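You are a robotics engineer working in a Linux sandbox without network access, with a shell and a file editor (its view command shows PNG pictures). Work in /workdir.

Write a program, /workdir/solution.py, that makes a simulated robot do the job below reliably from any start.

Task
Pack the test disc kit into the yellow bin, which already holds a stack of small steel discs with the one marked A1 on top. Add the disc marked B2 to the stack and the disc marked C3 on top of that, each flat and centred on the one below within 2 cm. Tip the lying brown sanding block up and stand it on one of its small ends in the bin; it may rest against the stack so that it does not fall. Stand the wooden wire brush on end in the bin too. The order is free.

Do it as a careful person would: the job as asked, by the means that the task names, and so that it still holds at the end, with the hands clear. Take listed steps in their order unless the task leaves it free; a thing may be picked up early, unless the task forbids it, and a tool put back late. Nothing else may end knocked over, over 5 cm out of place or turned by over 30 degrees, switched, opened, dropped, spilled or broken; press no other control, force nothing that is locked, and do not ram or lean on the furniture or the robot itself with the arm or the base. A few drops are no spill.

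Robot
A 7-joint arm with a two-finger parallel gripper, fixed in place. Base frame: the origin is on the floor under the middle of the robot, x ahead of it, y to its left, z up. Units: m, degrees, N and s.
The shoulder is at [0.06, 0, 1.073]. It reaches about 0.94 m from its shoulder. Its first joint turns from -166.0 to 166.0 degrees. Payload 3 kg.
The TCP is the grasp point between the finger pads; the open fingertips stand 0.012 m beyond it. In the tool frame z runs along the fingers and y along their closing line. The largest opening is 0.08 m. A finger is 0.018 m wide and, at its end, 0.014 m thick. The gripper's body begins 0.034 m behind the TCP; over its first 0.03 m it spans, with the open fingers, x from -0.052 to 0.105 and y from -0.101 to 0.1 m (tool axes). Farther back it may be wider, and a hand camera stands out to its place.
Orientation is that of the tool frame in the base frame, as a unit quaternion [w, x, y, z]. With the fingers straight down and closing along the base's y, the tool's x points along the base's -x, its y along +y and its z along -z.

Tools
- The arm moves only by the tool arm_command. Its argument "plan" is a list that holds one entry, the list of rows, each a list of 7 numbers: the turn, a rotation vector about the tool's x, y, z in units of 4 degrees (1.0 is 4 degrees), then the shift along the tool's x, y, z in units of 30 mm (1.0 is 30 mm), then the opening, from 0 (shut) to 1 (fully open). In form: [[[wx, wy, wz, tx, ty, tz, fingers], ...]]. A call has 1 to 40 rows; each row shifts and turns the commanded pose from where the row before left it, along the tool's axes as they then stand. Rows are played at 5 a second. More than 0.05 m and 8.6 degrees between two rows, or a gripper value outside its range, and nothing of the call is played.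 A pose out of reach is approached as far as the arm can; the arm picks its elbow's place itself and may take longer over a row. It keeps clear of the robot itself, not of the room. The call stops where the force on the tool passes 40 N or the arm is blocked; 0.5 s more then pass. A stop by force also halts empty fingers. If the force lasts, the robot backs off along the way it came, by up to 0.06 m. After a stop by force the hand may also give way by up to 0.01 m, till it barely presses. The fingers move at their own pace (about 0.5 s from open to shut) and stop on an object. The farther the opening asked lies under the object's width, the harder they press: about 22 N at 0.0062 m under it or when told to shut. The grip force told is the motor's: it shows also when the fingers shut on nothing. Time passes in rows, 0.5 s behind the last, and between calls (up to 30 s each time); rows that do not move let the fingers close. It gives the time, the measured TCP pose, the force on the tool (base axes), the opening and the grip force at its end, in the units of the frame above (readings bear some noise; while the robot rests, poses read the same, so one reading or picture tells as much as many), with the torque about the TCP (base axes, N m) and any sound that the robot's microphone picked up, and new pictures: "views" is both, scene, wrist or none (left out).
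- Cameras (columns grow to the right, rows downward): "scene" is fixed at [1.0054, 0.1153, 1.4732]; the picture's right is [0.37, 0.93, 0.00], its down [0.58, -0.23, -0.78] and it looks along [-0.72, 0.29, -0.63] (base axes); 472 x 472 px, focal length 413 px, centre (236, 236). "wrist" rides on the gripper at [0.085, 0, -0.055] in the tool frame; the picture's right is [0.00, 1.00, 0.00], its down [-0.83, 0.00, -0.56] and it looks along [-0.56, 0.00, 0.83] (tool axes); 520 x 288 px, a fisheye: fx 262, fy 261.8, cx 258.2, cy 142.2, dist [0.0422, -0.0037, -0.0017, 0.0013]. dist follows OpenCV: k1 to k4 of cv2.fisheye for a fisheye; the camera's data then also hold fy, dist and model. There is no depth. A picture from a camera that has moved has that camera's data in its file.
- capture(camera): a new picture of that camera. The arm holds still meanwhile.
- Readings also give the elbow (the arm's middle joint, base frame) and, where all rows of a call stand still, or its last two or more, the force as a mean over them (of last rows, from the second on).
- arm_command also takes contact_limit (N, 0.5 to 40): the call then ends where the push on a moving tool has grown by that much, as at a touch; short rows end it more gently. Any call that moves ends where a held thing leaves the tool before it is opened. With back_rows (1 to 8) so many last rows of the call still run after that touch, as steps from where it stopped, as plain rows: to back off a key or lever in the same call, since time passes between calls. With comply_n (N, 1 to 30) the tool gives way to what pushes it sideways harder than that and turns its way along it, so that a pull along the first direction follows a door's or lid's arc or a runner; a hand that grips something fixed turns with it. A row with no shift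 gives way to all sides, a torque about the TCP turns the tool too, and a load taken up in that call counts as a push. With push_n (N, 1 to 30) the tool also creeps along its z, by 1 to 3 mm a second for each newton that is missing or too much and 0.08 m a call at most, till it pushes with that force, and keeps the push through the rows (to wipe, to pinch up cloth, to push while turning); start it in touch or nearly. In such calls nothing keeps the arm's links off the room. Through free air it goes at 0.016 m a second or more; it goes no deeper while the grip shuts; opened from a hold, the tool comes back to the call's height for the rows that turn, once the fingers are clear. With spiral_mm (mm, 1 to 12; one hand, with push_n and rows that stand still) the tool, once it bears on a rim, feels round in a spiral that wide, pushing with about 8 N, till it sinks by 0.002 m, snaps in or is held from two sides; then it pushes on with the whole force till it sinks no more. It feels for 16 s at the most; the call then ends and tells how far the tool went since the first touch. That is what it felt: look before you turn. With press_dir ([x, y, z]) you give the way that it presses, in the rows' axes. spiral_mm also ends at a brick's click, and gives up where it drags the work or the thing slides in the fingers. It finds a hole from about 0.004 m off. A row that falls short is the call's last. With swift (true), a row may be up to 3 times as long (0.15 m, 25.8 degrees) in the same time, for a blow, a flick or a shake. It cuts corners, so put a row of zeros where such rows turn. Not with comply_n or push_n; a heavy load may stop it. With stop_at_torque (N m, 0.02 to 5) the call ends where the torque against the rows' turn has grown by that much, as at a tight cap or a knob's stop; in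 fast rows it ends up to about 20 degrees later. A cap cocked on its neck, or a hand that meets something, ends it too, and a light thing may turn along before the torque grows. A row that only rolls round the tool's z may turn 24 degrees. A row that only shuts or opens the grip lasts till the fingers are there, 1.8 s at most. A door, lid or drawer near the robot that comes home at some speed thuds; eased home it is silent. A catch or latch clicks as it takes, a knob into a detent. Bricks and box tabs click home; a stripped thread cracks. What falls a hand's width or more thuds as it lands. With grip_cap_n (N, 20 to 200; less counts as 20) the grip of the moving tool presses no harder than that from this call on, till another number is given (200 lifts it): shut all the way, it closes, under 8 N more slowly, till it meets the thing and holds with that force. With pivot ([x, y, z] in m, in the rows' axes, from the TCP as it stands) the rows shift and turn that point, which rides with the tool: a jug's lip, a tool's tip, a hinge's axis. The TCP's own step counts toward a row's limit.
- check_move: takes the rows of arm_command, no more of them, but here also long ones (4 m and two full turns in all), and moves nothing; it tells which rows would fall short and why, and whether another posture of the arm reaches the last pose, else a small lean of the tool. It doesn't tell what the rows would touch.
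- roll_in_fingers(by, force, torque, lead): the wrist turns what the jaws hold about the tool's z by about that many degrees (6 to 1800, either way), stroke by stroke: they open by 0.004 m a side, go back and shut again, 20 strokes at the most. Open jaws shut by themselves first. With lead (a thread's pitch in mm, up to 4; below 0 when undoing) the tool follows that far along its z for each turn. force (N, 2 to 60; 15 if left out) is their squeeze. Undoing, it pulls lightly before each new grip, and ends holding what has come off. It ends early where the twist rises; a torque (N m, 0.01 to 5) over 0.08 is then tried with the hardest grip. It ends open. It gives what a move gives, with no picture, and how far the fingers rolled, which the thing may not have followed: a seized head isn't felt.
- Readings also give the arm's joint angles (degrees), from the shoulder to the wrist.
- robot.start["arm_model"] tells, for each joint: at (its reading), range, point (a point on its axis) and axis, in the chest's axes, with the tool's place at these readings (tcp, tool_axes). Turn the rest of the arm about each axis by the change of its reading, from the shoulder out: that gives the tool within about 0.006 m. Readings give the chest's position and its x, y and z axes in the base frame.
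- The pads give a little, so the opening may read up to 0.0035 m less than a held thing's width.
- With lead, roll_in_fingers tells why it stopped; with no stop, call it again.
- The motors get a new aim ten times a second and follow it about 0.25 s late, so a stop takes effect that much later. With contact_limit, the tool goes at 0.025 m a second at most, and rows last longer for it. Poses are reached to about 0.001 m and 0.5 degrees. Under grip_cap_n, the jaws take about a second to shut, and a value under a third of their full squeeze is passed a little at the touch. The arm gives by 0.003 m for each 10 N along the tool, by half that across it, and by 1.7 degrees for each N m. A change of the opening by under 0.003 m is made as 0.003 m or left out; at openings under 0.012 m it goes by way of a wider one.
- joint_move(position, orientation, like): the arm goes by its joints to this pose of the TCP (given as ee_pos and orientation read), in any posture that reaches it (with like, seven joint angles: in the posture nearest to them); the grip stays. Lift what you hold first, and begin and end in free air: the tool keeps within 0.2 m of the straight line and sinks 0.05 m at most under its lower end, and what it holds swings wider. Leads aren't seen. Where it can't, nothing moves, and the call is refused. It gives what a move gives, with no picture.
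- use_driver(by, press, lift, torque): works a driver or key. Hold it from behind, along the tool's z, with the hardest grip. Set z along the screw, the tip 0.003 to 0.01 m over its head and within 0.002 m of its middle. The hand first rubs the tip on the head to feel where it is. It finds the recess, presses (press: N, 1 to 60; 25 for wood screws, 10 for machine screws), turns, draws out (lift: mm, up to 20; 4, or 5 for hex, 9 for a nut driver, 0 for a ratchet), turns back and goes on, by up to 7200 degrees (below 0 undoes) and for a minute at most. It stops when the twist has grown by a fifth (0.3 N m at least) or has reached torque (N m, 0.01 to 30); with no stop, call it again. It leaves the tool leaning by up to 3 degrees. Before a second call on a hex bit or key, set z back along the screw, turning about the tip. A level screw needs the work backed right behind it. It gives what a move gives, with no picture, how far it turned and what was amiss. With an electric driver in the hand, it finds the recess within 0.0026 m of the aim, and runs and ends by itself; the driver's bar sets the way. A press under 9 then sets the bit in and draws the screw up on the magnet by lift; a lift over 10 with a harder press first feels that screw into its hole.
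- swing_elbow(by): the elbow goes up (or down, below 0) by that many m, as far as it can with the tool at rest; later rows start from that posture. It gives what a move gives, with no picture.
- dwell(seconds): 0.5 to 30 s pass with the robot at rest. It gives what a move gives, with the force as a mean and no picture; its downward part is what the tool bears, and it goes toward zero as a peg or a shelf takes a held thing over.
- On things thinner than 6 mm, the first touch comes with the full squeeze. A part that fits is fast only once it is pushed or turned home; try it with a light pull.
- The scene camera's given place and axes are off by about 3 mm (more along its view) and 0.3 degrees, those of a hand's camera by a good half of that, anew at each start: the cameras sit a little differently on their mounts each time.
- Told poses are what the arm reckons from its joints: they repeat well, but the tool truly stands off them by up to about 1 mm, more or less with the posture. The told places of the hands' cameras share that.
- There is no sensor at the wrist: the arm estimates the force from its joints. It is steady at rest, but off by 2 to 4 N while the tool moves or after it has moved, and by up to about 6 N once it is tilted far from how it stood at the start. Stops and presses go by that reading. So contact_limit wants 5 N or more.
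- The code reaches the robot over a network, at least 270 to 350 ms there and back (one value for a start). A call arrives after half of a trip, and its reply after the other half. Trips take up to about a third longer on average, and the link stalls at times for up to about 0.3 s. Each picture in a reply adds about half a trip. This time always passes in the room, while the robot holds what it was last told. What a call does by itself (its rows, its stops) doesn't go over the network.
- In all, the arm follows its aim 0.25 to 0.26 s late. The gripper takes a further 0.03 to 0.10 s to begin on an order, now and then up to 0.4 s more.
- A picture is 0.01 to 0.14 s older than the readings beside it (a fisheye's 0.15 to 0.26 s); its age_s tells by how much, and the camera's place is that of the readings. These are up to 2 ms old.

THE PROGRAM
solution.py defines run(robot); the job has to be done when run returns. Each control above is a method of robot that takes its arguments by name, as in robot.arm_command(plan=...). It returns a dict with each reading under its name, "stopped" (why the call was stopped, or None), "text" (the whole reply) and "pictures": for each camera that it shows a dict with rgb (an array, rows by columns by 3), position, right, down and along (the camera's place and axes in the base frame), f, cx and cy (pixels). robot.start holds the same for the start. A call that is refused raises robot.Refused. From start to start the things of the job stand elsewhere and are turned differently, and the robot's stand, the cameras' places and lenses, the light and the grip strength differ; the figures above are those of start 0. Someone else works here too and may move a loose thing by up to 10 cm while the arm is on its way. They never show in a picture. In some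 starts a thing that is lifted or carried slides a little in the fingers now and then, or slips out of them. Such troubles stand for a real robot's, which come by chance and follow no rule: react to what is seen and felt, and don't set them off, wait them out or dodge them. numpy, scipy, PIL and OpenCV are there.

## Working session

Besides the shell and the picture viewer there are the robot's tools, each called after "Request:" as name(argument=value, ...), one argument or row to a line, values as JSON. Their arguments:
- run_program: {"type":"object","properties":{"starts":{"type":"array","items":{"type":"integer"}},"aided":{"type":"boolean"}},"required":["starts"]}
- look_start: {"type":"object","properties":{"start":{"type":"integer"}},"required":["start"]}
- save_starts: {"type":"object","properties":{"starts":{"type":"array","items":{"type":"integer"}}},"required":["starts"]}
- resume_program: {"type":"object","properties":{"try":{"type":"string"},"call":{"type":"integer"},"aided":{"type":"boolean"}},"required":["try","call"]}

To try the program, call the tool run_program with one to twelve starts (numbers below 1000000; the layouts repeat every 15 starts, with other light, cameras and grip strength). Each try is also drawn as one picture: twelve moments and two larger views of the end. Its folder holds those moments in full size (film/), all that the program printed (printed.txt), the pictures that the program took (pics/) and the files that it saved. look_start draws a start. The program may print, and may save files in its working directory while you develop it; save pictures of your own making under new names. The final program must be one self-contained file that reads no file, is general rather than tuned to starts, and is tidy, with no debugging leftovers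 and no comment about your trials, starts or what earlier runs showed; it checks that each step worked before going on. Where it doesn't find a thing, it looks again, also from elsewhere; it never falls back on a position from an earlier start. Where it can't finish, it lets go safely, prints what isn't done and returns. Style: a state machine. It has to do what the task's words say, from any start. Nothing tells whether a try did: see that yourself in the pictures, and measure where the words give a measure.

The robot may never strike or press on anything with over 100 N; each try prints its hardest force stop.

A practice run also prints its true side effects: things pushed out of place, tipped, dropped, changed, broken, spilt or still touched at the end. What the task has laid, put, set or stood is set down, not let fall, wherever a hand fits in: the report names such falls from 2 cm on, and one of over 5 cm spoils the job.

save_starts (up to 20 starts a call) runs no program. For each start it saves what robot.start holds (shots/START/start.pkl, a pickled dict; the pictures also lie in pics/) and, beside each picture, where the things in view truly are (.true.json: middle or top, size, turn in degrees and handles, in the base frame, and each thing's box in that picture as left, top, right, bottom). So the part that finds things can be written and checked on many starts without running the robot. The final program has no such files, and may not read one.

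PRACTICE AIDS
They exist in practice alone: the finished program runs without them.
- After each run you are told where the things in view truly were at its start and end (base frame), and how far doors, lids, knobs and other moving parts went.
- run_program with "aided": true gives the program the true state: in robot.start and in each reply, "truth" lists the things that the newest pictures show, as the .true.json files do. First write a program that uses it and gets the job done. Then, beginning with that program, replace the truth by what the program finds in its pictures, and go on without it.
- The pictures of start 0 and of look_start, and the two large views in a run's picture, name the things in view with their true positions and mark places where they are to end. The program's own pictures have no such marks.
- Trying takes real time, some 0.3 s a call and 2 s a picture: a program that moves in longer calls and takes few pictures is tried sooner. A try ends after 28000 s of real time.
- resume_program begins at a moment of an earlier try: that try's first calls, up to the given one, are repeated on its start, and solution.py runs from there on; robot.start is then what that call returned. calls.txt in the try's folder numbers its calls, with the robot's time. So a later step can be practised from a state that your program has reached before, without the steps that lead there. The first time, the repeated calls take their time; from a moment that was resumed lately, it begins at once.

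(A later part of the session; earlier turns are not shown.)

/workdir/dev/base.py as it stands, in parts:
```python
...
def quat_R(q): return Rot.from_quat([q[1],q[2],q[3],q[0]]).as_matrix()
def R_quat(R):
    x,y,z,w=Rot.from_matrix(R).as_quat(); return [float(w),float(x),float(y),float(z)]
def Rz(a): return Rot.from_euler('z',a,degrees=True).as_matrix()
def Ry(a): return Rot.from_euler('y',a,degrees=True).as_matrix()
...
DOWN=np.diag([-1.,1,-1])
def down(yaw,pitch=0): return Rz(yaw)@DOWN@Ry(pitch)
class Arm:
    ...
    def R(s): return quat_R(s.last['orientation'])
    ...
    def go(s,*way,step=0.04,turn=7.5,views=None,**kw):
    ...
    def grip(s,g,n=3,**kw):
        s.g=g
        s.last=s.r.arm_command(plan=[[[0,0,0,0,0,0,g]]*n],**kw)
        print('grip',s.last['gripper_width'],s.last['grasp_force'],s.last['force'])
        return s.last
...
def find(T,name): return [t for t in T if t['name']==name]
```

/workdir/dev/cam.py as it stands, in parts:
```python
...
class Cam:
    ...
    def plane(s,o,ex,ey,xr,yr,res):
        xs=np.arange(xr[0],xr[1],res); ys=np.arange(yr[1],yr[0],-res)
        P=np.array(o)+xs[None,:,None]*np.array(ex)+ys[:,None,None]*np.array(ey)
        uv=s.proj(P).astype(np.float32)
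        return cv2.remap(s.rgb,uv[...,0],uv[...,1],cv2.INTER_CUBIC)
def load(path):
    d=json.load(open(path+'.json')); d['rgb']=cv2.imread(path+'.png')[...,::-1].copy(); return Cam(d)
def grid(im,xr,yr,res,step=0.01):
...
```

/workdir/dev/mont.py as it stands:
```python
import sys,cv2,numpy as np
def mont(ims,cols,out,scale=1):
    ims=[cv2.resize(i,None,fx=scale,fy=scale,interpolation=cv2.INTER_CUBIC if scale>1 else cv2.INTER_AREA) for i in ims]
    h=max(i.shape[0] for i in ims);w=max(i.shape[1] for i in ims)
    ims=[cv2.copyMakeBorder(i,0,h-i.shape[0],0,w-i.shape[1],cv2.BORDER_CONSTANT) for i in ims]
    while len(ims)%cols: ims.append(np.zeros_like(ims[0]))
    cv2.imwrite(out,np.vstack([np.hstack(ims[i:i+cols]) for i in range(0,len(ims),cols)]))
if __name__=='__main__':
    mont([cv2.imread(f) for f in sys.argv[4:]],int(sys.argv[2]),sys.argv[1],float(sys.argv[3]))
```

View /tmp/a.png

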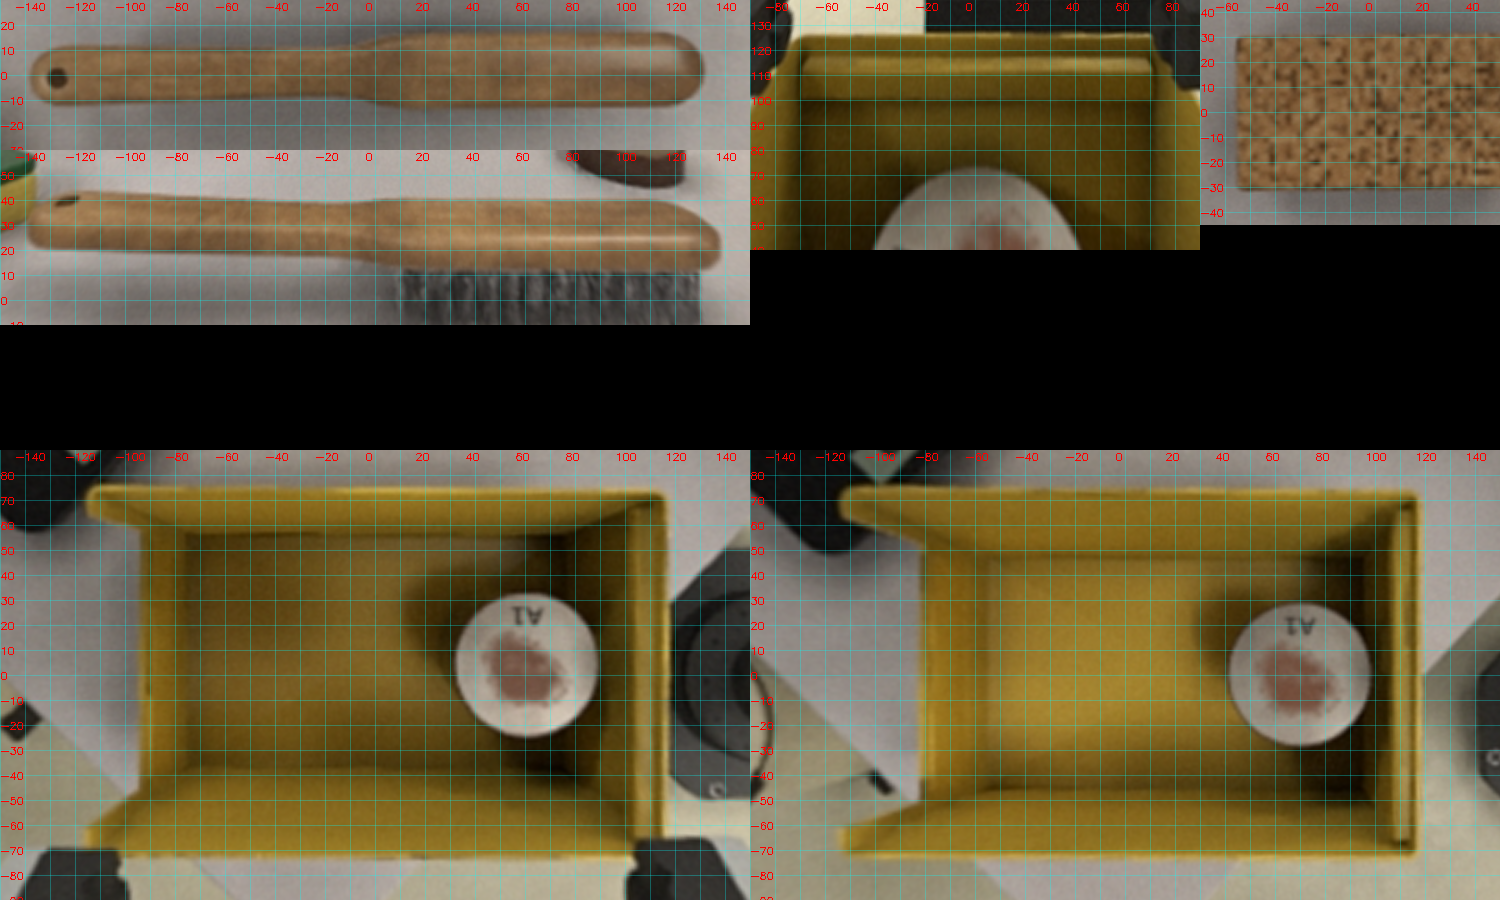

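```bash
cd /workdir/runs/003_start0/pics; python3 - <<'E'
import sys; sys.path.insert(0,'/workdir/dev')
from cam import *; from mont import mont; from base import *
out=[];res=0.0005
c=load('052_scene'); p=np.array([0.6439,0.2619,1.1599]); R=quat_R([-0.16707,-0.534228,0.7903375,0.2491064]); print(R.T@c.M[2])
c2=load('050_scene'); p2=np.array([0.6453,0.2604,1.158]); R2=quat_R([0.164957,-0.531863,0.7917965,-0.2509355]); print(R2.T@c2.M[2])
xr=(-.12,.13);yr=(-.03,.25)
out.append(grid(c2.plane(p2,R2[:,0],-R2[:,2],xr,yr,res),xr,yr,res))
c=load('044_scene'); p=np.array([0.6445,0.2603,1.1594]); R=quat_R([0.295916,0.182948,0.935736,-0.057984]); print(R.T@c.M[2])
out.append(grid(c.plane(p,R[:,1],-R[:,2],xr,yr,res),xr,yr,res))
c=load('046_scene'); p=np.array([0.6454,0.2614,1.1587]); R=quat_R([0.5639,0.153975,0.803868,-0.109982]); print(R.T@c.M[2])
out.append(grid(c.plane(p,R[:,1],-R[:,2],xr,yr,res),xr,yr,res))
mont([x[...,::-1] for x in out],3,'/tmp/a.png')
E
```

```text
[0.00116252 0.27817753 0.96052897]
[0.00169056 0.99757236 0.06961702]
[ 0.99775208 -0.00249391  0.06696684]
[ 0.85542122  0.00362792 -0.51792025]
```

View /tmp/a.png

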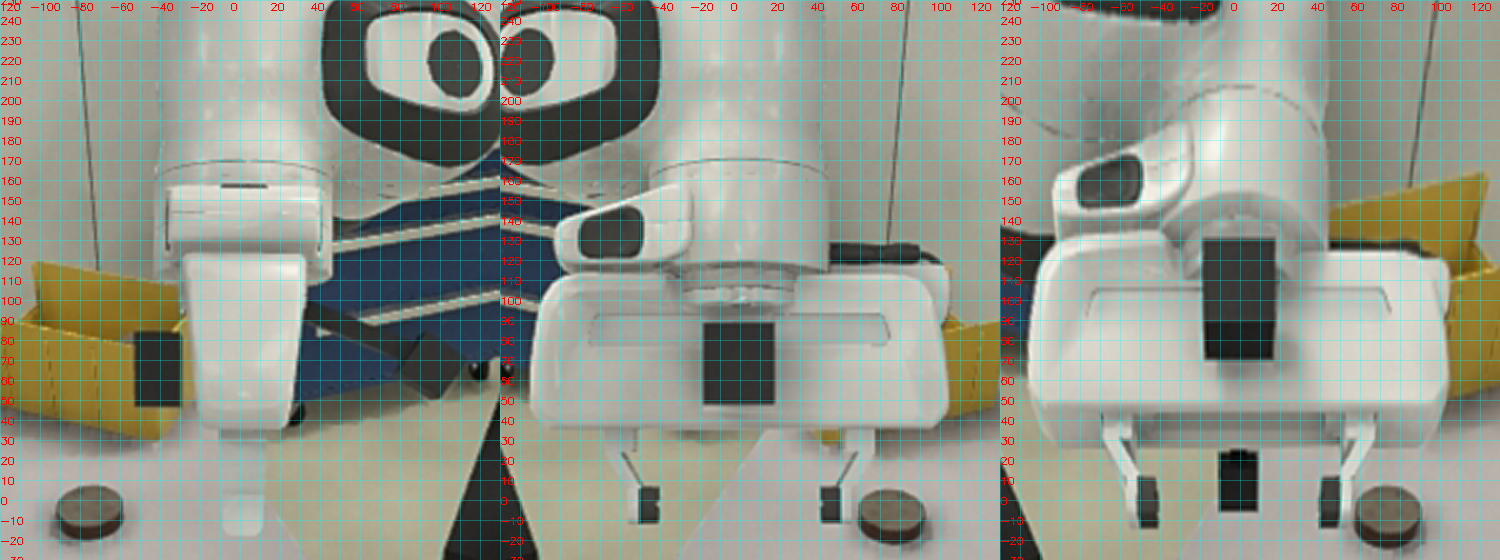

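```bash
cd /workdir; cat > dev/kin.py <<'E'
class Kin:
    def __init__(s,start):
        m=start['arm_model']; C=np.array(start['chest axes']).T; c=np.array(start['chest position'])
        s.at=np.radians(m['at']); s.lo,s.hi=np.radians(m['range']).T
        s.point=np.array(m['point'])@C.T+c; s.axis=np.array(m['axis'])@C.T; s.axis/=np.linalg.norm(s.axis,axis=1)[:,None]
        s.tcp=C@m['tcp']+c; s.R0=C@np.array(m['tool_axes']).T
        s.K=np.array([np.cross(np.eye(3),a) for a in s.axis]); s.K2=s.K@s.K
    def fk(s,q):
        n=len(q); R=np.tile(np.eye(3),(n,1,1)); t=np.zeros((n,3)); A=np.empty((n,7,3)); P=np.empty((n,7,3)); d=q-s.at
        for i in range(7):
            A[:,i]=R@s.axis[i]; P[:,i]=R@s.point[i]+t
            R=R@(np.eye(3)+np.sin(d[:,i])[:,None,None]*s.K[i]+(1-np.cos(d[:,i]))[:,None,None]*s.K2[i])
            t=P[:,i]-R@s.point[i]
        return R@s.tcp+t,R@s.R0,A,P
    def ik(s,p,R,q,it=40):
        q=q.copy(); mid=(s.lo+s.hi)/2; half=(s.hi-s.lo)/2
        for k in range(it):
            x,Q,A,P=s.fk(q)
            e=np.hstack([p-x,0.3*Rot.from_matrix(R@Q.transpose(0,2,1)).as_rotvec()])
            J=np.concatenate([np.cross(A,x[:,None]-P),0.3*A],2).transpose(0,2,1)
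            u=(q-mid)/half; g=-0.25*u**5; g[:,2]-=0.15*q[:,2]
            if k>it-8: g*=0
            dq=g+(J.transpose(0,2,1)@np.linalg.solve(J@J.transpose(0,2,1)+2e-4*np.eye(6),(e-(J@g[...,None])[...,0])[...,None]))[...,0]
            dq*=np.minimum(1,0.4/(np.abs(dq).max(1)+1e-9))[:,None]
            q=np.clip(q+dq,s.lo,s.hi); q[:,3]=np.maximum(q[:,3],np.radians(30))
        return q,np.linalg.norm(e,axis=1)
    def solve(s,p,R):
        az=np.arctan2(p[1],p[0]-0.06)
        q=np.array([[az,0.3,0,1.7,np.radians(a),1.2,np.radians(b)] for a in (-80,0,80) for b in (-160,-45,70)])
        q,e=s.ik(np.tile(p,(9,1)),np.tile(R,(9,1,1)),q)
        c=np.abs((q-(s.lo+s.hi)/2)/((s.hi-s.lo)/2)).max(1)+0.1*np.abs(q[:,2])+100*e
        i=c.argmin(); return q[i],c[i]
E
cat > dev/exp.py <<'E'
def frame(y): return Rz(y)
def tr(a,name):
    r=a.r.capture(camera='scene')
    for t in find(r['truth'],name): print('   TRUE',name,t['centre'],'yaw',t.get('yaw'),'tilt',t.get('tilt'),t.get('foot_top_z'),t.get('handles'))
def jm(a,K,p,R):
    q,c=K.solve(np.array(p),R); print('ik',np.round(np.degrees(q)),round(c,2))
    a.last=a.r.joint_move(position=[float(v) for v in p],orientation=R_quat(R),like=[float(v) for v in np.degrees(q)])
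    print('jm',a.last['joint angles'],a.last['clock'],np.round((a.p-p)*1000,1),a.last['stopped'])
Z=np.array([0,0,1.])
E
cat dev/base.py dev/kin.py dev/exp.py > solution.py; cat >> solution.py <<'E'
def run(robot):
    a=Arm(robot); K=Kin(robot.start)
    T=robot.start['truth']
    b=find(T,'parts bin')[0]; B=Rz(b['yaw']); bo=np.array([*b['centre'][:2],0.8])
    st=np.array([*max(find(T,'steel test disc'),key=lambda t:t['centre'][2])['centre'][:2],0.884])
    for k,(c,pitch) in enumerate((([0.327,0.554],0),([0.44,0.745],15))):
        az=np.degrees(np.arctan2(c[1],c[0]-0.06)); R=down(az,-pitch); print(R[:,2])
        p=np.array([*c,0.818]); jm(a,K,p+[-0.03,-0.03,0.2],R)
        a.go((p+0.04*Z,R),views='wrist'); a.go((p,R),step=0.01); a.grip(0,4,views='wrist')
        a.go((p+0.13*Z,R),views='wrist'); print(robot.dwell(seconds=0.5)['force'])
        R2=down(b['yaw']-90,-pitch); q=st+Z*(0.018+0.02*k)
        a.go(([*q[:2],0.96],R2),views='both')
        a.go((q+0.008*Z,R2),step=0.02)
        r=a.go((q-0.008*Z,R2),step=0.003,contact_limit=6,views='wrist'); print(r['text'])
        a.grip(0.95,4); a.go(([*a.p[:2],1.0],a.R),views='wrist'); a.g=1
        tr(a,'steel test disc')
    # block
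    t=find(T,'sanding block')[0]; c=np.array(t['centre']); y=0
    u=Rz(y)[:,0]; R=down(y,-35); p=c-0.03*u+[0,0,0.003]
    print(R[:,2],R[:,0])
    jm(a,K,p-0.1*R[:,2]+0.08*Z,R); a.go((p-0.05*R[:,2],R),views='wrist'); a.go((p,R),step=0.01); a.grip(0,4,views='both')
    a.go((p+0.12*Z,R),views='wrist'); print(robot.dwell(seconds=0.5)['force'])
    R2=Rz(-60)@Ry(90)@R; print(R2[:,2],K.solve(np.array([0.5,0.25,0.9]),R2))
    q=np.array([0.5,0.25,0.885])
    a.go((q+0.05*Z,R2),views='both'); tr(a,'sanding block')
    a.go((q+0.008*Z,R2),step=0.02)
    r=a.go((q-0.008*Z,R2),step=0.003,contact_limit=6,views='both')
    a.grip(1,4); a.go((a.p-0.08*a.R[:,2],a.R),step=0.02,views='both'); tr(a,'sanding block')
    a.go((a.p+0.1*Z,a.R))
    t=find(robot.capture(camera='scene')['truth'],'sanding block')[0]; print(t)
    R=down(30); p=np.array([*t['centre'][:2],0.9])
    a.go((p+0.1*Z,R),views='wrist'); a.go((p,R),step=0.02); a.grip(0,4,views='wrist')
    a.go((p+0.16*Z,R),views='wrist')
    R2=down(b['yaw']-90); q=bo+B@[0,-0.02,0.104]
    a.go((q+0.16*Z,R2),views='wrist'); a.go((q+0.008*Z,R2),step=0.02)
    r=a.go((q-0.008*Z,R2),step=0.003,contact_limit=6,views='both')
    a.grip(0.6,4); a.go(([*a.p[:2],1.05],a.R),step=0.02,views='both'); a.g=1;  tr(a,'sanding block')
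E
```

```text
(no output)
```

Request:
run_program(
  starts=[0],
  aided=true,
)

```text
start 0: the program ran to its end; ended at 100 s after 49 calls; force stops 0; side effects: none; picture: runs/004_start0/film.png
truly, at the start (base frame, m): steel test disc middle [0.44, 0.745, 0.81], turned 133.0 degrees; steel test disc middle [0.109, 0.595, 0.874], turned 89.0 degrees; steel test disc middle [0.327, 0.554, 0.81], turned -151.0 degrees; sanding block middle [0.578, 0.247, 0.815], turned -180.0 degrees; parts bin middle [0.11, 0.665, 0.862], turned 179.0 degrees; wire brush middle [0.528, 0.513, 0.82], turned -157.0 degrees; steel test disc middle [0.109, 0.595, 0.854], turned 89.0 degrees; steel test disc middle [0.109, 0.595, 0.834], turned 89.0 degrees
truly, at the end (base frame, m): steel test disc middle [0.109, 0.594, 0.894], turned 160.0 degrees; steel test disc middle [0.293, 0.547, 0.81], turned -153.0 degrees; sanding block middle [0.11, 0.686, 0.859], turned -86.0 degrees; parts bin middle [0.11, 0.665, 0.862], turned 179.0 degrees; wire brush middle [0.528, 0.513, 0.82], turned -157.0 degrees; kitchen scale tare button middle [0.289, 0.777, 0.819], slid to -0.0 (shut 0.0, open 0.002); kitchen scale middle [0.311, 0.877, 0.809], turned -45.0 degrees
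truly, parts that move: kitchen scale tare button slides from 0 (shut) to 2 (open) mm: -0 at the start, -0 to -0 on the way, -0 at the end
-3.2, 1.0, -3.7] t 54.9
grip 0.0617 21.8 [-3.1, 1.0, -3.6]
go err mm [-0.5 -0.5 -0.1] deg 0.28 J [-33.5, 12.5, 58.1, 137.1, -85.8, 22.6, 99.3] F [-0.9, 1.1, -2.3] t 58.7
[-1.2, 0.8, -2.0]
[-0.40957602  0.70940648 -0.57357644] (array([ 2.40284395e-01,  3.42892259e-01, -2.40261185e-04,  2.18279579e+00,
        9.88069695e-01,  1.22842601e+00,  6.29541426e-01]), np.float64(0.49435370127504297))
go err mm [ 0.6 -0.1  0.8] deg 0.33 J [-60.1, 57.1, 77.5, 129.7, -2.6, 50.0, 78.8] F [6.5, -2.1, -0.4] t 63.9
   TRUE sanding block [0.499, 0.252, 0.904] yaw -156.0 tilt 90 [0.849, 0.96] None
go err mm [-0.8  0.6 -0.5] deg 0.44 J [-56.8, 59.7, 72.1, 129.4, -4.8, 47.0, 77.4] F [3.9, 0.2, 1.0] t 66.2
STOPPED stopped in row 5: the force on the tool changed by as much as was asked; the commanded pose now lies on the row's line, as far along as the tool got
go err mm [-0.1  0.1  9.1] deg 0.26 J [-56.2, 59.7, 71.2, 129.3, -5.1, 46.3, 76.8] F [3.6, 0.2, 1.2] t 68.0
grip 0.0797 0.0 [3.5, -0.1, 0.2]
go err mm [-0.1  0.2  0.3] deg 0.2 J [-63.0, 56.8, 75.2, 124.3, -2.9, 57.5, 75.0] F [3.7, -1.6, -1.0] t 71.8
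   TRUE sanding block [0.499, 0.252, 0.855] yaw 21.0 tilt 90 [0.8, 0.91] None
go err mm [ 0.7 -0.4 -0.1] deg 0.16 J [-69.4, 53.0, 87.0, 122.2, 1.1, 65.4, 80.9] F [5.1, 0.7, 1.0] t 74.0
{'name': 'sanding block', 'centre': [0.499, 0.252, 0.855], 'size': [0.11, 0.062, 0.03], 'yaw': 21.0, 'tilt': 90, 'foot_top_z': [0.8, 0.91]}
go err mm [-0.2  0.1  0.4] deg 0.44 J [-58.5, 43.8, 96.4, 128.8, -48.4, 66.7, 33.8] F [-0.7, -2.0, -0.8] t 78.2
go err mm [-0.9  0.2 -0.1] deg 0.38 J [-48.8, 45.1, 79.9, 131.6, -57.2, 55.8, 38.5] F [0.6, -3.0, -1.4] t 80.3
grip 0.0298 22.6 [0.7, -2.6, -1.6]
go err mm [ 0.1  0.  -0.3] deg 0.31 J [-61.7, 42.3, 103.7, 124.5, -43.1, 73.4, 31.2] F [1.7, -0.6, -3.2] t 84.3
go err mm [2.1 0.7 2.3] deg 0.29 J [37.7, 47.0, 70.8, 81.9, -44.3, 81.5, 19.7] F [-0.3, -0.9, -3.7] t 89.1
go err mm [-0.1 -0.4 -1.6] deg 0.29 J [39.4, 55.0, 61.8, 90.9, -51.8, 66.5, 24.1] F [0.4, -1.0, 1.9] t 92.5
STOPPED stopped in row 5: the force on the tool changed by as much as was asked; the commanded pose now lies on the row's line, as far along as the tool got
go err mm [-0.9  0.4  8.4] deg 0.25 J [39.6, 56.1, 62.0, 90.4, -52.8, 67.0, 24.2] F [0.1, -2.5, 1.7] t 94.3
grip 0.0477 0.0 [0.1, -2.2, 0.5]
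go err mm [-0.1 -0.1 -0.1] deg 0.11 J [38.0, 47.4, 69.7, 83.2, -44.4, 80.1, 19.7] F [0.1, -2.2, -2.2] t 98.9
   TRUE sanding block [0.11, 0.686, 0.859] yaw -86.0 tilt 90 [0.804, 0.914] None
```

```bash
cd /workdir; cut -c1-220 runs/004_start0/printed.txt | grep -v -e chest -e elbow -e 'joints allow' -e orientation | head -62
```

```text
[ 0.  0. -1.]
ik [ 64.   8.   2. 117.  -0.  55.   2.] 0.39
jm [60.8, 7.8, 4.9, 116.8, -0.6, 55.4, 1.8] 2.8 [ 0.4  0.4 -0.2] None
go err mm [ 0.7 -0.7  0.6] deg 0.32 J [62.3, 28.1, 1.9, 113.1, -2.0, 38.7, 1.3] F [-0.1, -2.1, -1.4] t 4.7
go err mm [ 0.1  0.3 13.1] deg 1.94 J [60.3, 31.5, 3.8, 112.6, -0.3, 35.7, -1.2] F [-2.4, -12.5, 25.1] t 6.7
grip 0.0 13.7 [4.7, -1.4, 25.2]
go err mm [ -2.8  -2.3 -15.4] deg 0.58 J [61.0, 20.4, 3.6, 112.4, -1.8, 47.7, 1.0] F [-0.5, -1.7, -3.2] t 10.3
[-0.2, -1.5, -2.9]
go err mm [0.8 0.1 2.1] deg 0.36 J [70.6, 16.0, 15.3, 114.9, -5.2, 49.9, -0.4] F [-0.7, -1.7, -2.5] t 14.6
go err mm [ 0.6  0.2 -0.3] deg 0.26 J [73.8, 20.6, 11.8, 116.8, -5.9, 43.0, 0.2] F [0.9, -0.1, -2.4] t 16.4
STOPPED stopped in row 6: the force on the tool changed by as much as was asked; the commanded pose now lies on the row's line, as far along as the tool got
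go err mm [-0.1  0.2  2.3] deg 0.12 J [73.9, 22.0, 11.7, 116.9, -6.5, 41.5, 0.6] F [1.7, -1.1, -0.9] t 18.7
clock: 18.7
ee_pos: [0.1089, 0.5952, 0.8963]
force: [1.7, -1.1, -0.9]
moment: [0.19, 0.07, 0.01]
gripper_width: 0.0
grasp_force: 14.2
joint angles: [73.9, 22.0, 11.7, 116.9, -6.5, 41.5, 0.6]
stopped in row 6: the force on the tool changed by as much as was asked; the commanded pose now lies on the row's line, as far along as the tool got
grip 0.076 0.1 [1.4, -0.9, -1.2]
go err mm [-1.1 -0.7 -0.3] deg 0.18 J [72.2, 12.7, 13.9, 113.4, -3.6, 54.1, -1.2] F [-0.7, -0.2, -0.6] t 23.1
   TRUE steel test disc [0.44, 0.745, 0.81] yaw 133.0 tilt 0 [0.8, 0.82] None
   TRUE steel test disc [0.109, 0.594, 0.874] yaw 89.0 tilt 0 [0.864, 0.884] None
   TRUE steel test disc [0.293, 0.547, 0.81] yaw -153.0 tilt 0 [0.8, 0.82] None
[ 0.11760052  0.23055892 -0.96592583]
ik [64. 41. -0. 70. -0. 54.  1.] 0.41
jm [62.5, 41.1, 2.0, 70.1, -1.7, 53.9, 1.4] 26.2 [ 0.5 -0.1  0.1] None
go err mm [ 0.   0.  -0.5] deg 0.31 J [61.8, 63.5, 2.2, 54.1, -2.4, 47.5, 1.1] F [1.2, 0.2, -0.8] t 28.2
go err mm [ 0.4 -0.1  1.4] deg 0.56 J [62.0, 67.4, 1.9, 52.9, -2.9, 44.3, 1.5] F [1.4, -2.0, -0.9] t 30.0
grip 0.0679 22.5 [1.8, -1.7, -0.8]
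go err mm [ 0.3  0.1 -0.7] deg 0.39 J [61.3, 56.5, 3.1, 53.6, -2.8, 54.9, 0.6] F [-0.3, 1.1, -5.2] t 33.8
[-0.6, 1.2, -5.3]
go err mm [0.1 1.8 0.5] deg 0.25 J [71.4, 11.4, 13.7, 126.7, -3.5, 27.5, -1.5] F [0.6, 1.0, -4.8] t 38.9
go err mm [0.9 0.4 0.1] deg 0.25 J [71.8, 14.5, 13.1, 127.8, -5.5, 23.1, -0.2] F [1.2, -1.0, -7.4] t 40.5
go err mm [-0.5 -1.1  0.1] deg 0.54 J [71.5, 16.3, 13.3, 128.4, -5.6, 20.6, -0.6] F [-0.2, -0.6, -7.0] t 43.3
clock: 43.3
ee_pos: [0.1085, 0.5939, 0.9141]
force: [-0.2, -0.6, -7.0]
moment: [0.34, 0.05, 0.0]
gripper_width: 0.0679
grasp_force: 22.0
joint angles: [71.5, 16.3, 13.3, 128.4, -5.6, 20.6, -0.6]
grip 0.076 0.0 [-1.0, 0.3, -1.5]
go err mm [ 0.2 -0.4  0. ] deg 0.0 J [69.2, 7.0, 16.1, 126.1, -0.9, 32.1, -3.7] F [0.9, 0.9, -2.7] t 46.8
   TRUE steel test disc [0.109, 0.594, 0.894] yaw 160.0 tilt 0 [0.884, 0.904] None
   TRUE steel test disc [0.293, 0.547, 0.81] yaw -153.0 tilt 0 [0.8, 0.82] None
[ 0.57357644  0.         -0.81915204] [-0.81915204  0.         -0.57357644]
ik [ 25.  -7.   3. 148. -66.  16.  88.] 0.82
jm [26.3, -6.9, 0.9, 148.2, -66.7, 16.8, 88.6] 50.6 [ 0.4 -0.4  0.5] None
go err mm [-0.9  0.9  0.1] deg 0.33 J [-24.5, 23.2, 50.4, 137.6, -106.5, 29.3, 117.9] F [-3.6, 0.7, -2.5] t 52.7
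go err mm [-0.3  0.9 -0.3] deg 0.37 J [-23.3, 34.9, 47.9, 131.5, -114.4, 34.2, 118.9] F [-3.2, 1.0, -3.7] t 54.9
grip 0.0617 21.8 [-3.1, 1.0, -3.6]
go err mm [-0.5 -0.5 -0.1] deg 0.28 J [-33.5, 12.5, 58.1, 137.1, -85.8, 22.6, 99.3] F [-0.9, 1.1, -2.3] t 58.7
[-1.2, 0.8, -2.0]
[-0.40957602  0.70940648 -0.57357644] (array([ 2.40284395e-01,  3.42892259e-01, -2.40261185e-04,  2.18279579e+00,
        9.88069695e-01,  1.22842601e+00,  6.29541426e-01]), np.float64(0.49435370127504297))
go err mm [ 0.6 -0.1  0.8] deg 0.33 J [-60.1, 57.1, 77.5, 129.7, -2.6, 50.0, 78.8] F [6.5, -2.1, -0.4] t 63.9
   TRUE sanding block [0.499, 0.252, 0.904] yaw -156.0 tilt 90 [0.849, 0.96] None
go err mm [-0.8  0.6 -0.5] deg 0.44 J [-56.8, 59.7, 72.1, 129.4, -4.8, 47.0, 77.4] F [3.9, 0.2, 1.0] t 66.2
STOPPED stopped in row 5: the force on the tool changed by as much as was asked; the commanded pose now lies on the row's line, as far along as the tool got
go err mm [-0.1  0.1  9.1] deg 0.26 J [-56.2, 59.7, 71.2, 129.3, -5.1, 46.3, 76.8] F [3.6, 0.2, 1.2] t 68.0
```

View /workdir/runs/004_start0/film.png

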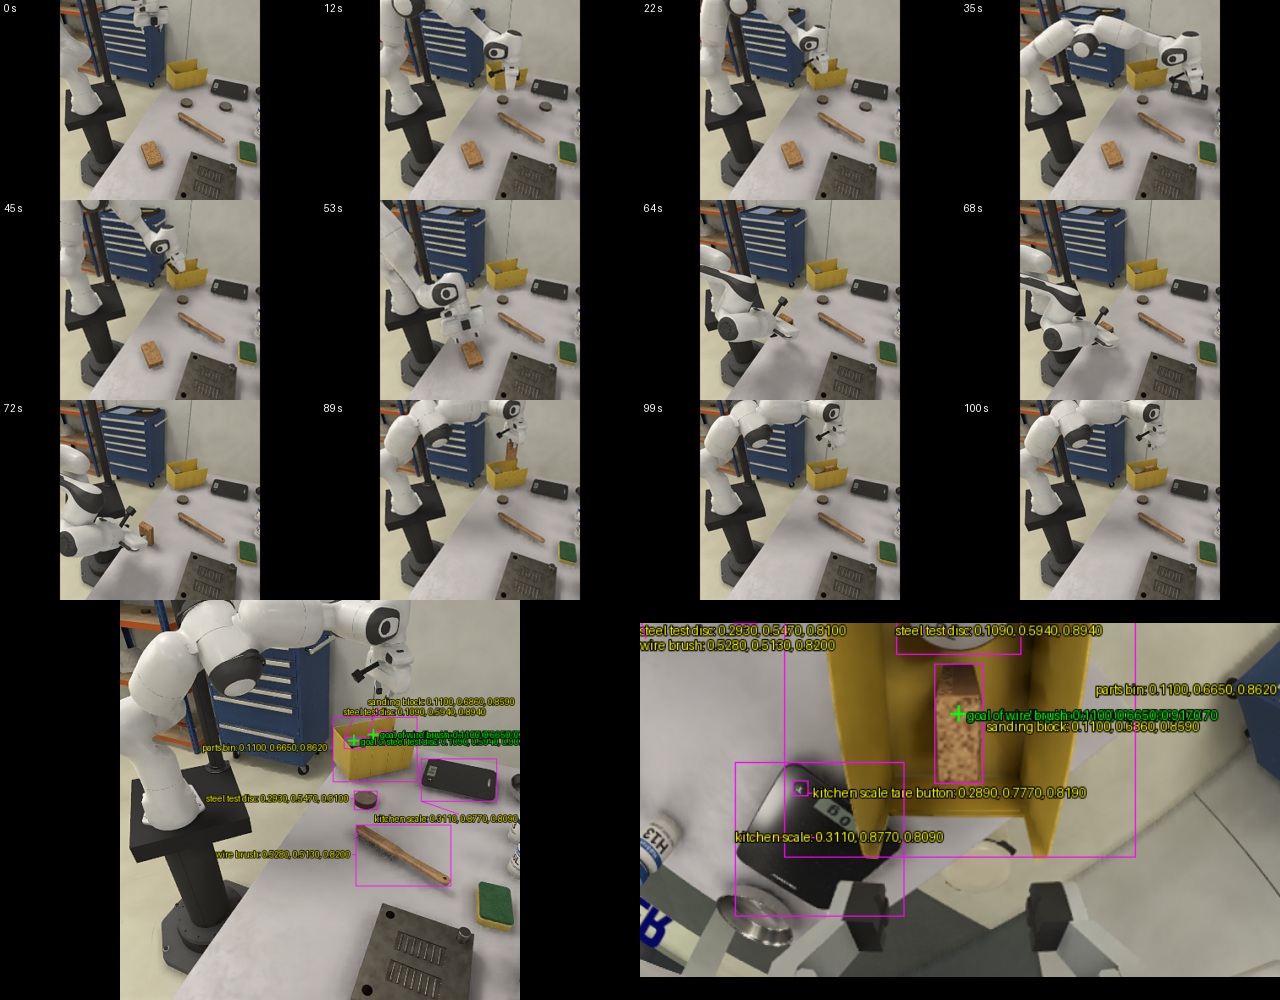

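```bash
cd /workdir/runs/004_start0/pics; ls *wrist.png | tr '\n' ' '; python3 /workdir/dev/mont.py /tmp/a.png 4 0.8 $(ls *wrist.png | tail -n +2 | head -20)
```

```text
000_wrist.png 002_wrist.png 005_wrist.png 006_wrist.png 009_wrist.png 011_wrist.png 014_wrist.png 017_wrist.png 020_wrist.png 021_wrist.png 024_wrist.png 026_wrist.png 029_wrist.png 032_wrist.png 035_wrist.png 036_wrist.png 038_wrist.png 041_wrist.png 043_wrist.png 047_wrist.png 050_wrist.png 051_wrist.png 052_wrist.png 055_wrist.png 057_wrist.png 
```

View /tmp/a.png

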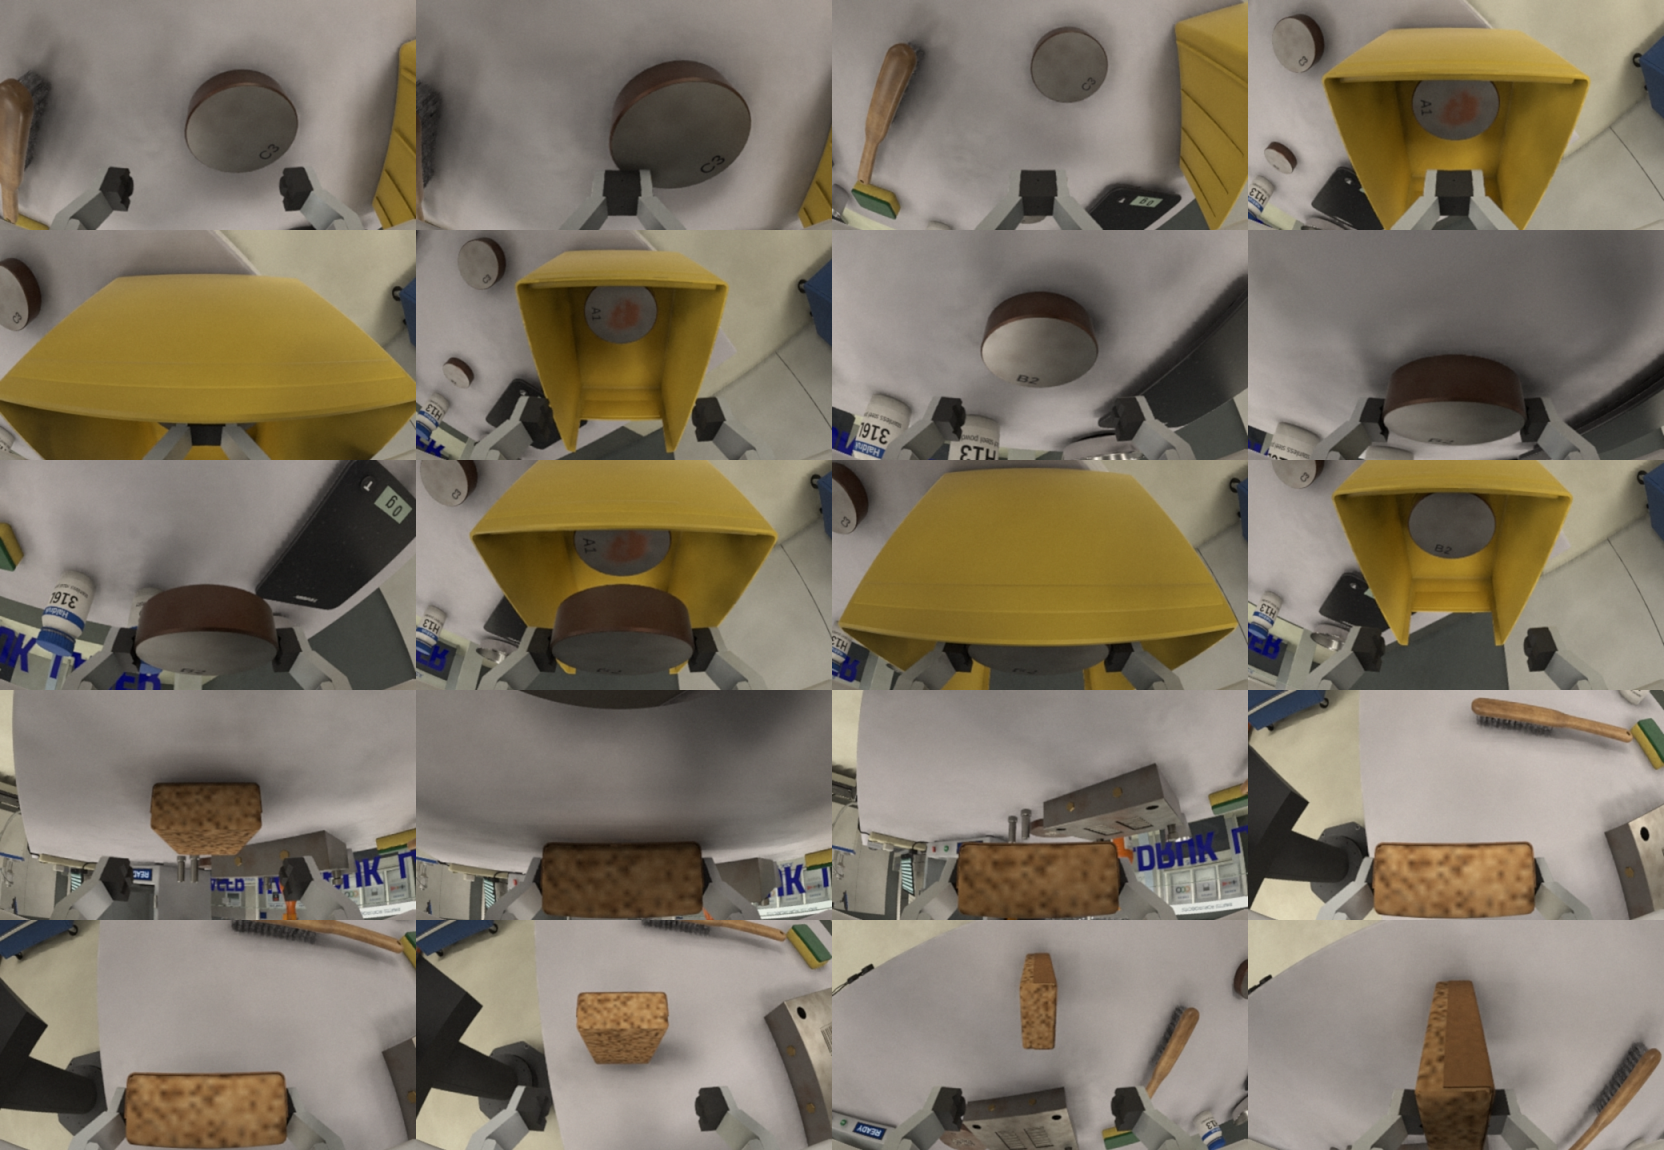

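```bash
cd /workdir; cat dev/base.py dev/kin.py dev/exp.py > solution.py; cat >> solution.py <<'E'
def run(robot):
    a=Arm(robot); K=Kin(robot.start)
    T=robot.start['truth']
    b=find(T,'parts bin')[0]; B=Rz(b['yaw']); bo=np.array([*b['centre'][:2],0.8])
    st=np.array([*max(find(T,'steel test disc'),key=lambda t:t['centre'][2])['centre'][:2],0.884])
    for k,(c,pitch) in enumerate((([0.44,0.745],15),([0.327,0.554],0))):
        az=np.degrees(np.arctan2(c[1],c[0]-0.06)); R=down(az,-pitch)
        p=np.array([*c,0.818]); jm(a,K,p+[-0.03,-0.03,0.2],R)
        r=a.go((p+0.14*Z,R),views='wrist'); c=min(find(r['truth'],'steel test disc'),key=lambda t:np.linalg.norm(t['centre']-p))['centre'];p[:2]=c[:2]
        r=a.go((p+0.04*Z,R),views='wrist'); c=min(find(r['truth'],'steel test disc'),key=lambda t:np.linalg.norm(t['centre']-p))['centre'];p[:2]=c[:2]
        a.go((p+0.03*Z,R),(p,R),step=0.01); a.grip(0,4)
        a.go((p+0.14*Z,R))
        R2=down(b['yaw']-90,-pitch); q=st+Z*(0.018+0.02*k)
        a.go(([*q[:2],0.96],R2))
        a.go((q+0.008*Z,R2),step=0.02)
        r=a.go((q-0.008*Z,R2),step=0.003,contact_limit=6)
        a.grip(0.95,4); a.go(([*a.p[:2],1.0],a.R)); a.g=1
    tr(a,'steel test disc')
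    t=find(robot.capture(camera='scene')['truth'],'wire brush')[0]
    O=Rz(t['yaw']); o=np.array(t['centre']); al=40
    G=DOWN@Ry(-al); g=np.array([-0.065,0,0.012])
    for G in (G,G@Rz(180)): print(G[:,2],G[:,0],K.solve(o+O@g,O@G))
E
```

```text
(no output)
```

Request:
run_program(
  starts=[0],
  aided=true,
)

```text
start 0: the program ran to its end; ended at 43 s after 24 calls; force stops 0; side effects: none; picture: runs/005_start0/film.png
truly, at the start (base frame, m): steel test disc middle [0.44, 0.745, 0.81], turned 133.0 degrees; steel test disc middle [0.109, 0.595, 0.874], turned 89.0 degrees; steel test disc middle [0.327, 0.554, 0.81], turned -151.0 degrees; sanding block middle [0.578, 0.247, 0.815], turned -180.0 degrees; parts bin middle [0.11, 0.665, 0.862], turned 179.0 degrees; wire brush middle [0.528, 0.513, 0.82], turned -157.0 degrees; steel test disc middle [0.109, 0.595, 0.854], turned 89.0 degrees; steel test disc middle [0.109, 0.595, 0.834], turned 89.0 degrees
truly, at the end (base frame, m): steel test disc middle [0.109, 0.596, 0.894], turned 159.0 degrees; steel test disc middle [0.109, 0.595, 0.874], turned 89.0 degrees; steel test disc middle [0.11, 0.595, 0.914], turned -127.0 degrees; sanding block middle [0.578, 0.247, 0.815], turned -180.0 degrees; parts bin middle [0.11, 0.665, 0.862], turned 179.0 degrees; wire brush middle [0.528, 0.513, 0.82], turned -157.0 degrees; kitchen scale tare button middle [0.289, 0.777, 0.819], slid to -0.0 (shut 0.0, open 0.002); kitchen scale middle [0.311, 0.877, 0.809], turned -45.0 degrees
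truly, parts that move: kitchen scale tare button slides from 0 (shut) to 2 (open) mm: -0 at the start, -0 to -0 on the way, -0 at the end
 0.51 J [62.1, 55.7, 1.9, 53.5, -2.4, 55.8, 0.8] F [-0.2, -2.3, -6.3] t 11.8
go err mm [ 0.1 -0.4 -0.2] deg 0.37 J [71.8, 11.0, 13.3, 127.5, -2.9, 26.5, -2.0] F [1.0, -0.1, -3.0] t 14.8
go err mm [ 0.2 -0.2  0.6] deg 0.37 J [72.5, 16.8, 12.2, 128.3, -6.1, 20.1, 0.2] F [2.3, -0.1, -7.0] t 16.2
STOPPED stopped in row 5: the force on the tool changed by as much as was asked; the commanded pose now lies on the row's line, as far along as the tool got
go err mm [-0.3  0.8  8.1] deg 0.37 J [72.6, 18.0, 12.1, 127.8, -6.4, 20.0, 0.5] F [2.0, -0.8, -5.9] t 18.2
grip 0.076 0.0 [1.6, -1.3, -0.5]
go err mm [ 0.1 -0.2  0.3] deg 0.0 J [69.8, 7.3, 15.5, 125.4, -1.3, 32.9, -3.0] F [0.4, -0.2, -1.8] t 21.6
ik [ 64.   8.   2. 117.  -0.  55.   2.] 0.39
jm [59.0, 7.8, 7.0, 116.8, -1.4, 55.4, 2.4] 24.0 [-0.8  0.7 -0.2] None
go err mm [ 0.7 -1.   0.6] deg 0.19 J [61.5, 18.4, 2.9, 111.2, -1.3, 50.4, 0.8] F [-0.9, -1.2, 0.0] t 26.0
go err mm [-0.4  0.1 -0.2] deg 0.7 J [61.0, 28.2, 3.3, 113.1, -1.9, 38.6, 1.6] F [-1.4, 1.2, -0.6] t 27.8
go err mm [0.1 0.2 0.4] deg 0.23 J [61.3, 32.8, 3.0, 112.6, -3.1, 34.5, 2.1] F [-0.6, -0.1, -1.7] t 29.9
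grip 0.0679 22.1 [-0.7, 0.4, -1.4]
go err mm [-1.2 -0.7 -0.6] deg 0.34 J [59.8, 18.4, 4.8, 111.5, -2.2, 50.0, 1.3] F [-0.2, -0.1, -6.4] t 33.5
go err mm [0.1 1.3 0. ] deg 0.53 J [72.8, 16.2, 13.1, 114.8, -4.6, 49.6, -0.2] F [0.9, 1.5, -5.3] t 35.5
go err mm [0.1 0.3 0.8] deg 0.26 J [72.8, 18.6, 13.0, 116.4, -5.8, 45.4, 0.1] F [0.2, -1.1, -4.8] t 36.8
STOPPED stopped in row 5: the force on the tool changed by as much as was asked; the commanded pose now lies on the row's line, as far along as the tool got
go err mm [ 0.9 -0.1  8.2] deg 0.26 J [72.7, 19.3, 13.0, 116.7, -6.1, 44.4, 0.3] F [-1.2, -1.1, -2.6] t 38.6
grip 0.076 0.0 [0.5, -1.3, 1.5]
go err mm [-0.5 -0.2 -0.2] deg 0.0 J [71.6, 12.8, 14.5, 113.3, -4.2, 54.4, -0.9] F [-0.3, -0.2, -1.8] t 41.7
   TRUE steel test disc [0.109, 0.596, 0.894] yaw 159.0 tilt 0 [0.884, 0.904] None
   TRUE steel test disc [0.11, 0.595, 0.914] yaw -127.0 tilt 0 [0.904, 0.924] None
[ 0.64278761  0.         -0.76604444] [-0.76604444  0.         -0.64278761] (array([ 0.66048855,  1.49852373, -2.86233997,  0.52359878, -2.86233997,
        2.150686  , -2.81742051]), np.float64(41.368152428429255))
[ 0.64278761  0.         -0.76604444] [7.66044443e-01 1.22464680e-16 6.42787610e-01] (array([ 0.6338497 ,  1.57346591,  1.26722111,  0.52359878, -1.04220072,
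        1.93991876, -3.64773814]), np.float64(61.220956112958866))
```

```bash
cd /workdir; cat > dev/exp2.py <<'E'
def run(robot):
    import inspect
    S=dict(robot.start); print('arm_model' in S)
    a=Arm(robot); K=Kin(S)
    T=robot.capture(camera='scene')['truth']
    b=find(T,'parts bin')[0]; B=Rz(b['yaw']); bo=np.array([*b['centre'][:2],0.8])
    t=find(T,'wire brush')[0]
    O=Rz(t['yaw']); o=np.array(t['centre'])
    G=DOWN; g=np.array([-0.065,0,0.012]); print((O@G)[:,0])
    jm(a,K,o+O@g+0.15*Z,O@G)
    a.go((o+O@g+0.04*Z,O@G),views='wrist'); a.go((o+O@g,O@G),step=0.01); a.grip(0,5,views='wrist')
    a.go((a.p+0.2*Z+[-0.05,-0.05,0],a.R),views='both'); tr(a,'wire brush'); print(robot.dwell(seconds=0.5)['text'])
    # place
    foot=np.array([0.131,0,0.008])
    lean=Rot.from_rotvec(np.cross(Z,B@np.array([*LEAN,0]))*np.pi/180).as_matrix()
    P=lean@B@Rz(ROLL)@Ry(90)
    print('back normal',P[:,2],'head',P[:,0])
    f=bo+B@np.array([*FOOT,0.004]); p=f+P@(g-foot); R=P@G
    jm(a,K,p+0.16*Z,R); tr(a,'wire brush'); robot.capture(camera='wrist')
    a.go((p-0.13*P[:,0],R),views='both'); a.go((p+0.01*Z,R),step=0.015,contact_limit=8,views='both'); 
    a.go((p-0.008*Z,R),step=0.003,contact_limit=5,views='both'); tr(a,'wire brush')
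    a.grip(0.45,4); tr(a,'wire brush'); a.grip(1,3); a.go((a.p-0.08*a.R[:,2],a.R),step=0.02,views='both'); tr(a,'wire brush')
    a.go((a.p+0.1*Z,a.R),views='both')
    for k in range(3):
        robot.dwell(seconds=15); tr(a,'wire brush')
E
cat dev/base.py dev/kin.py dev/exp.py dev/exp2.py > solution.py; cat >> solution.py <<'E'
LEAN=(7,-7); ROLL=90; FOOT=(0.039,-0.082)
E
```

```text
(no output)
```

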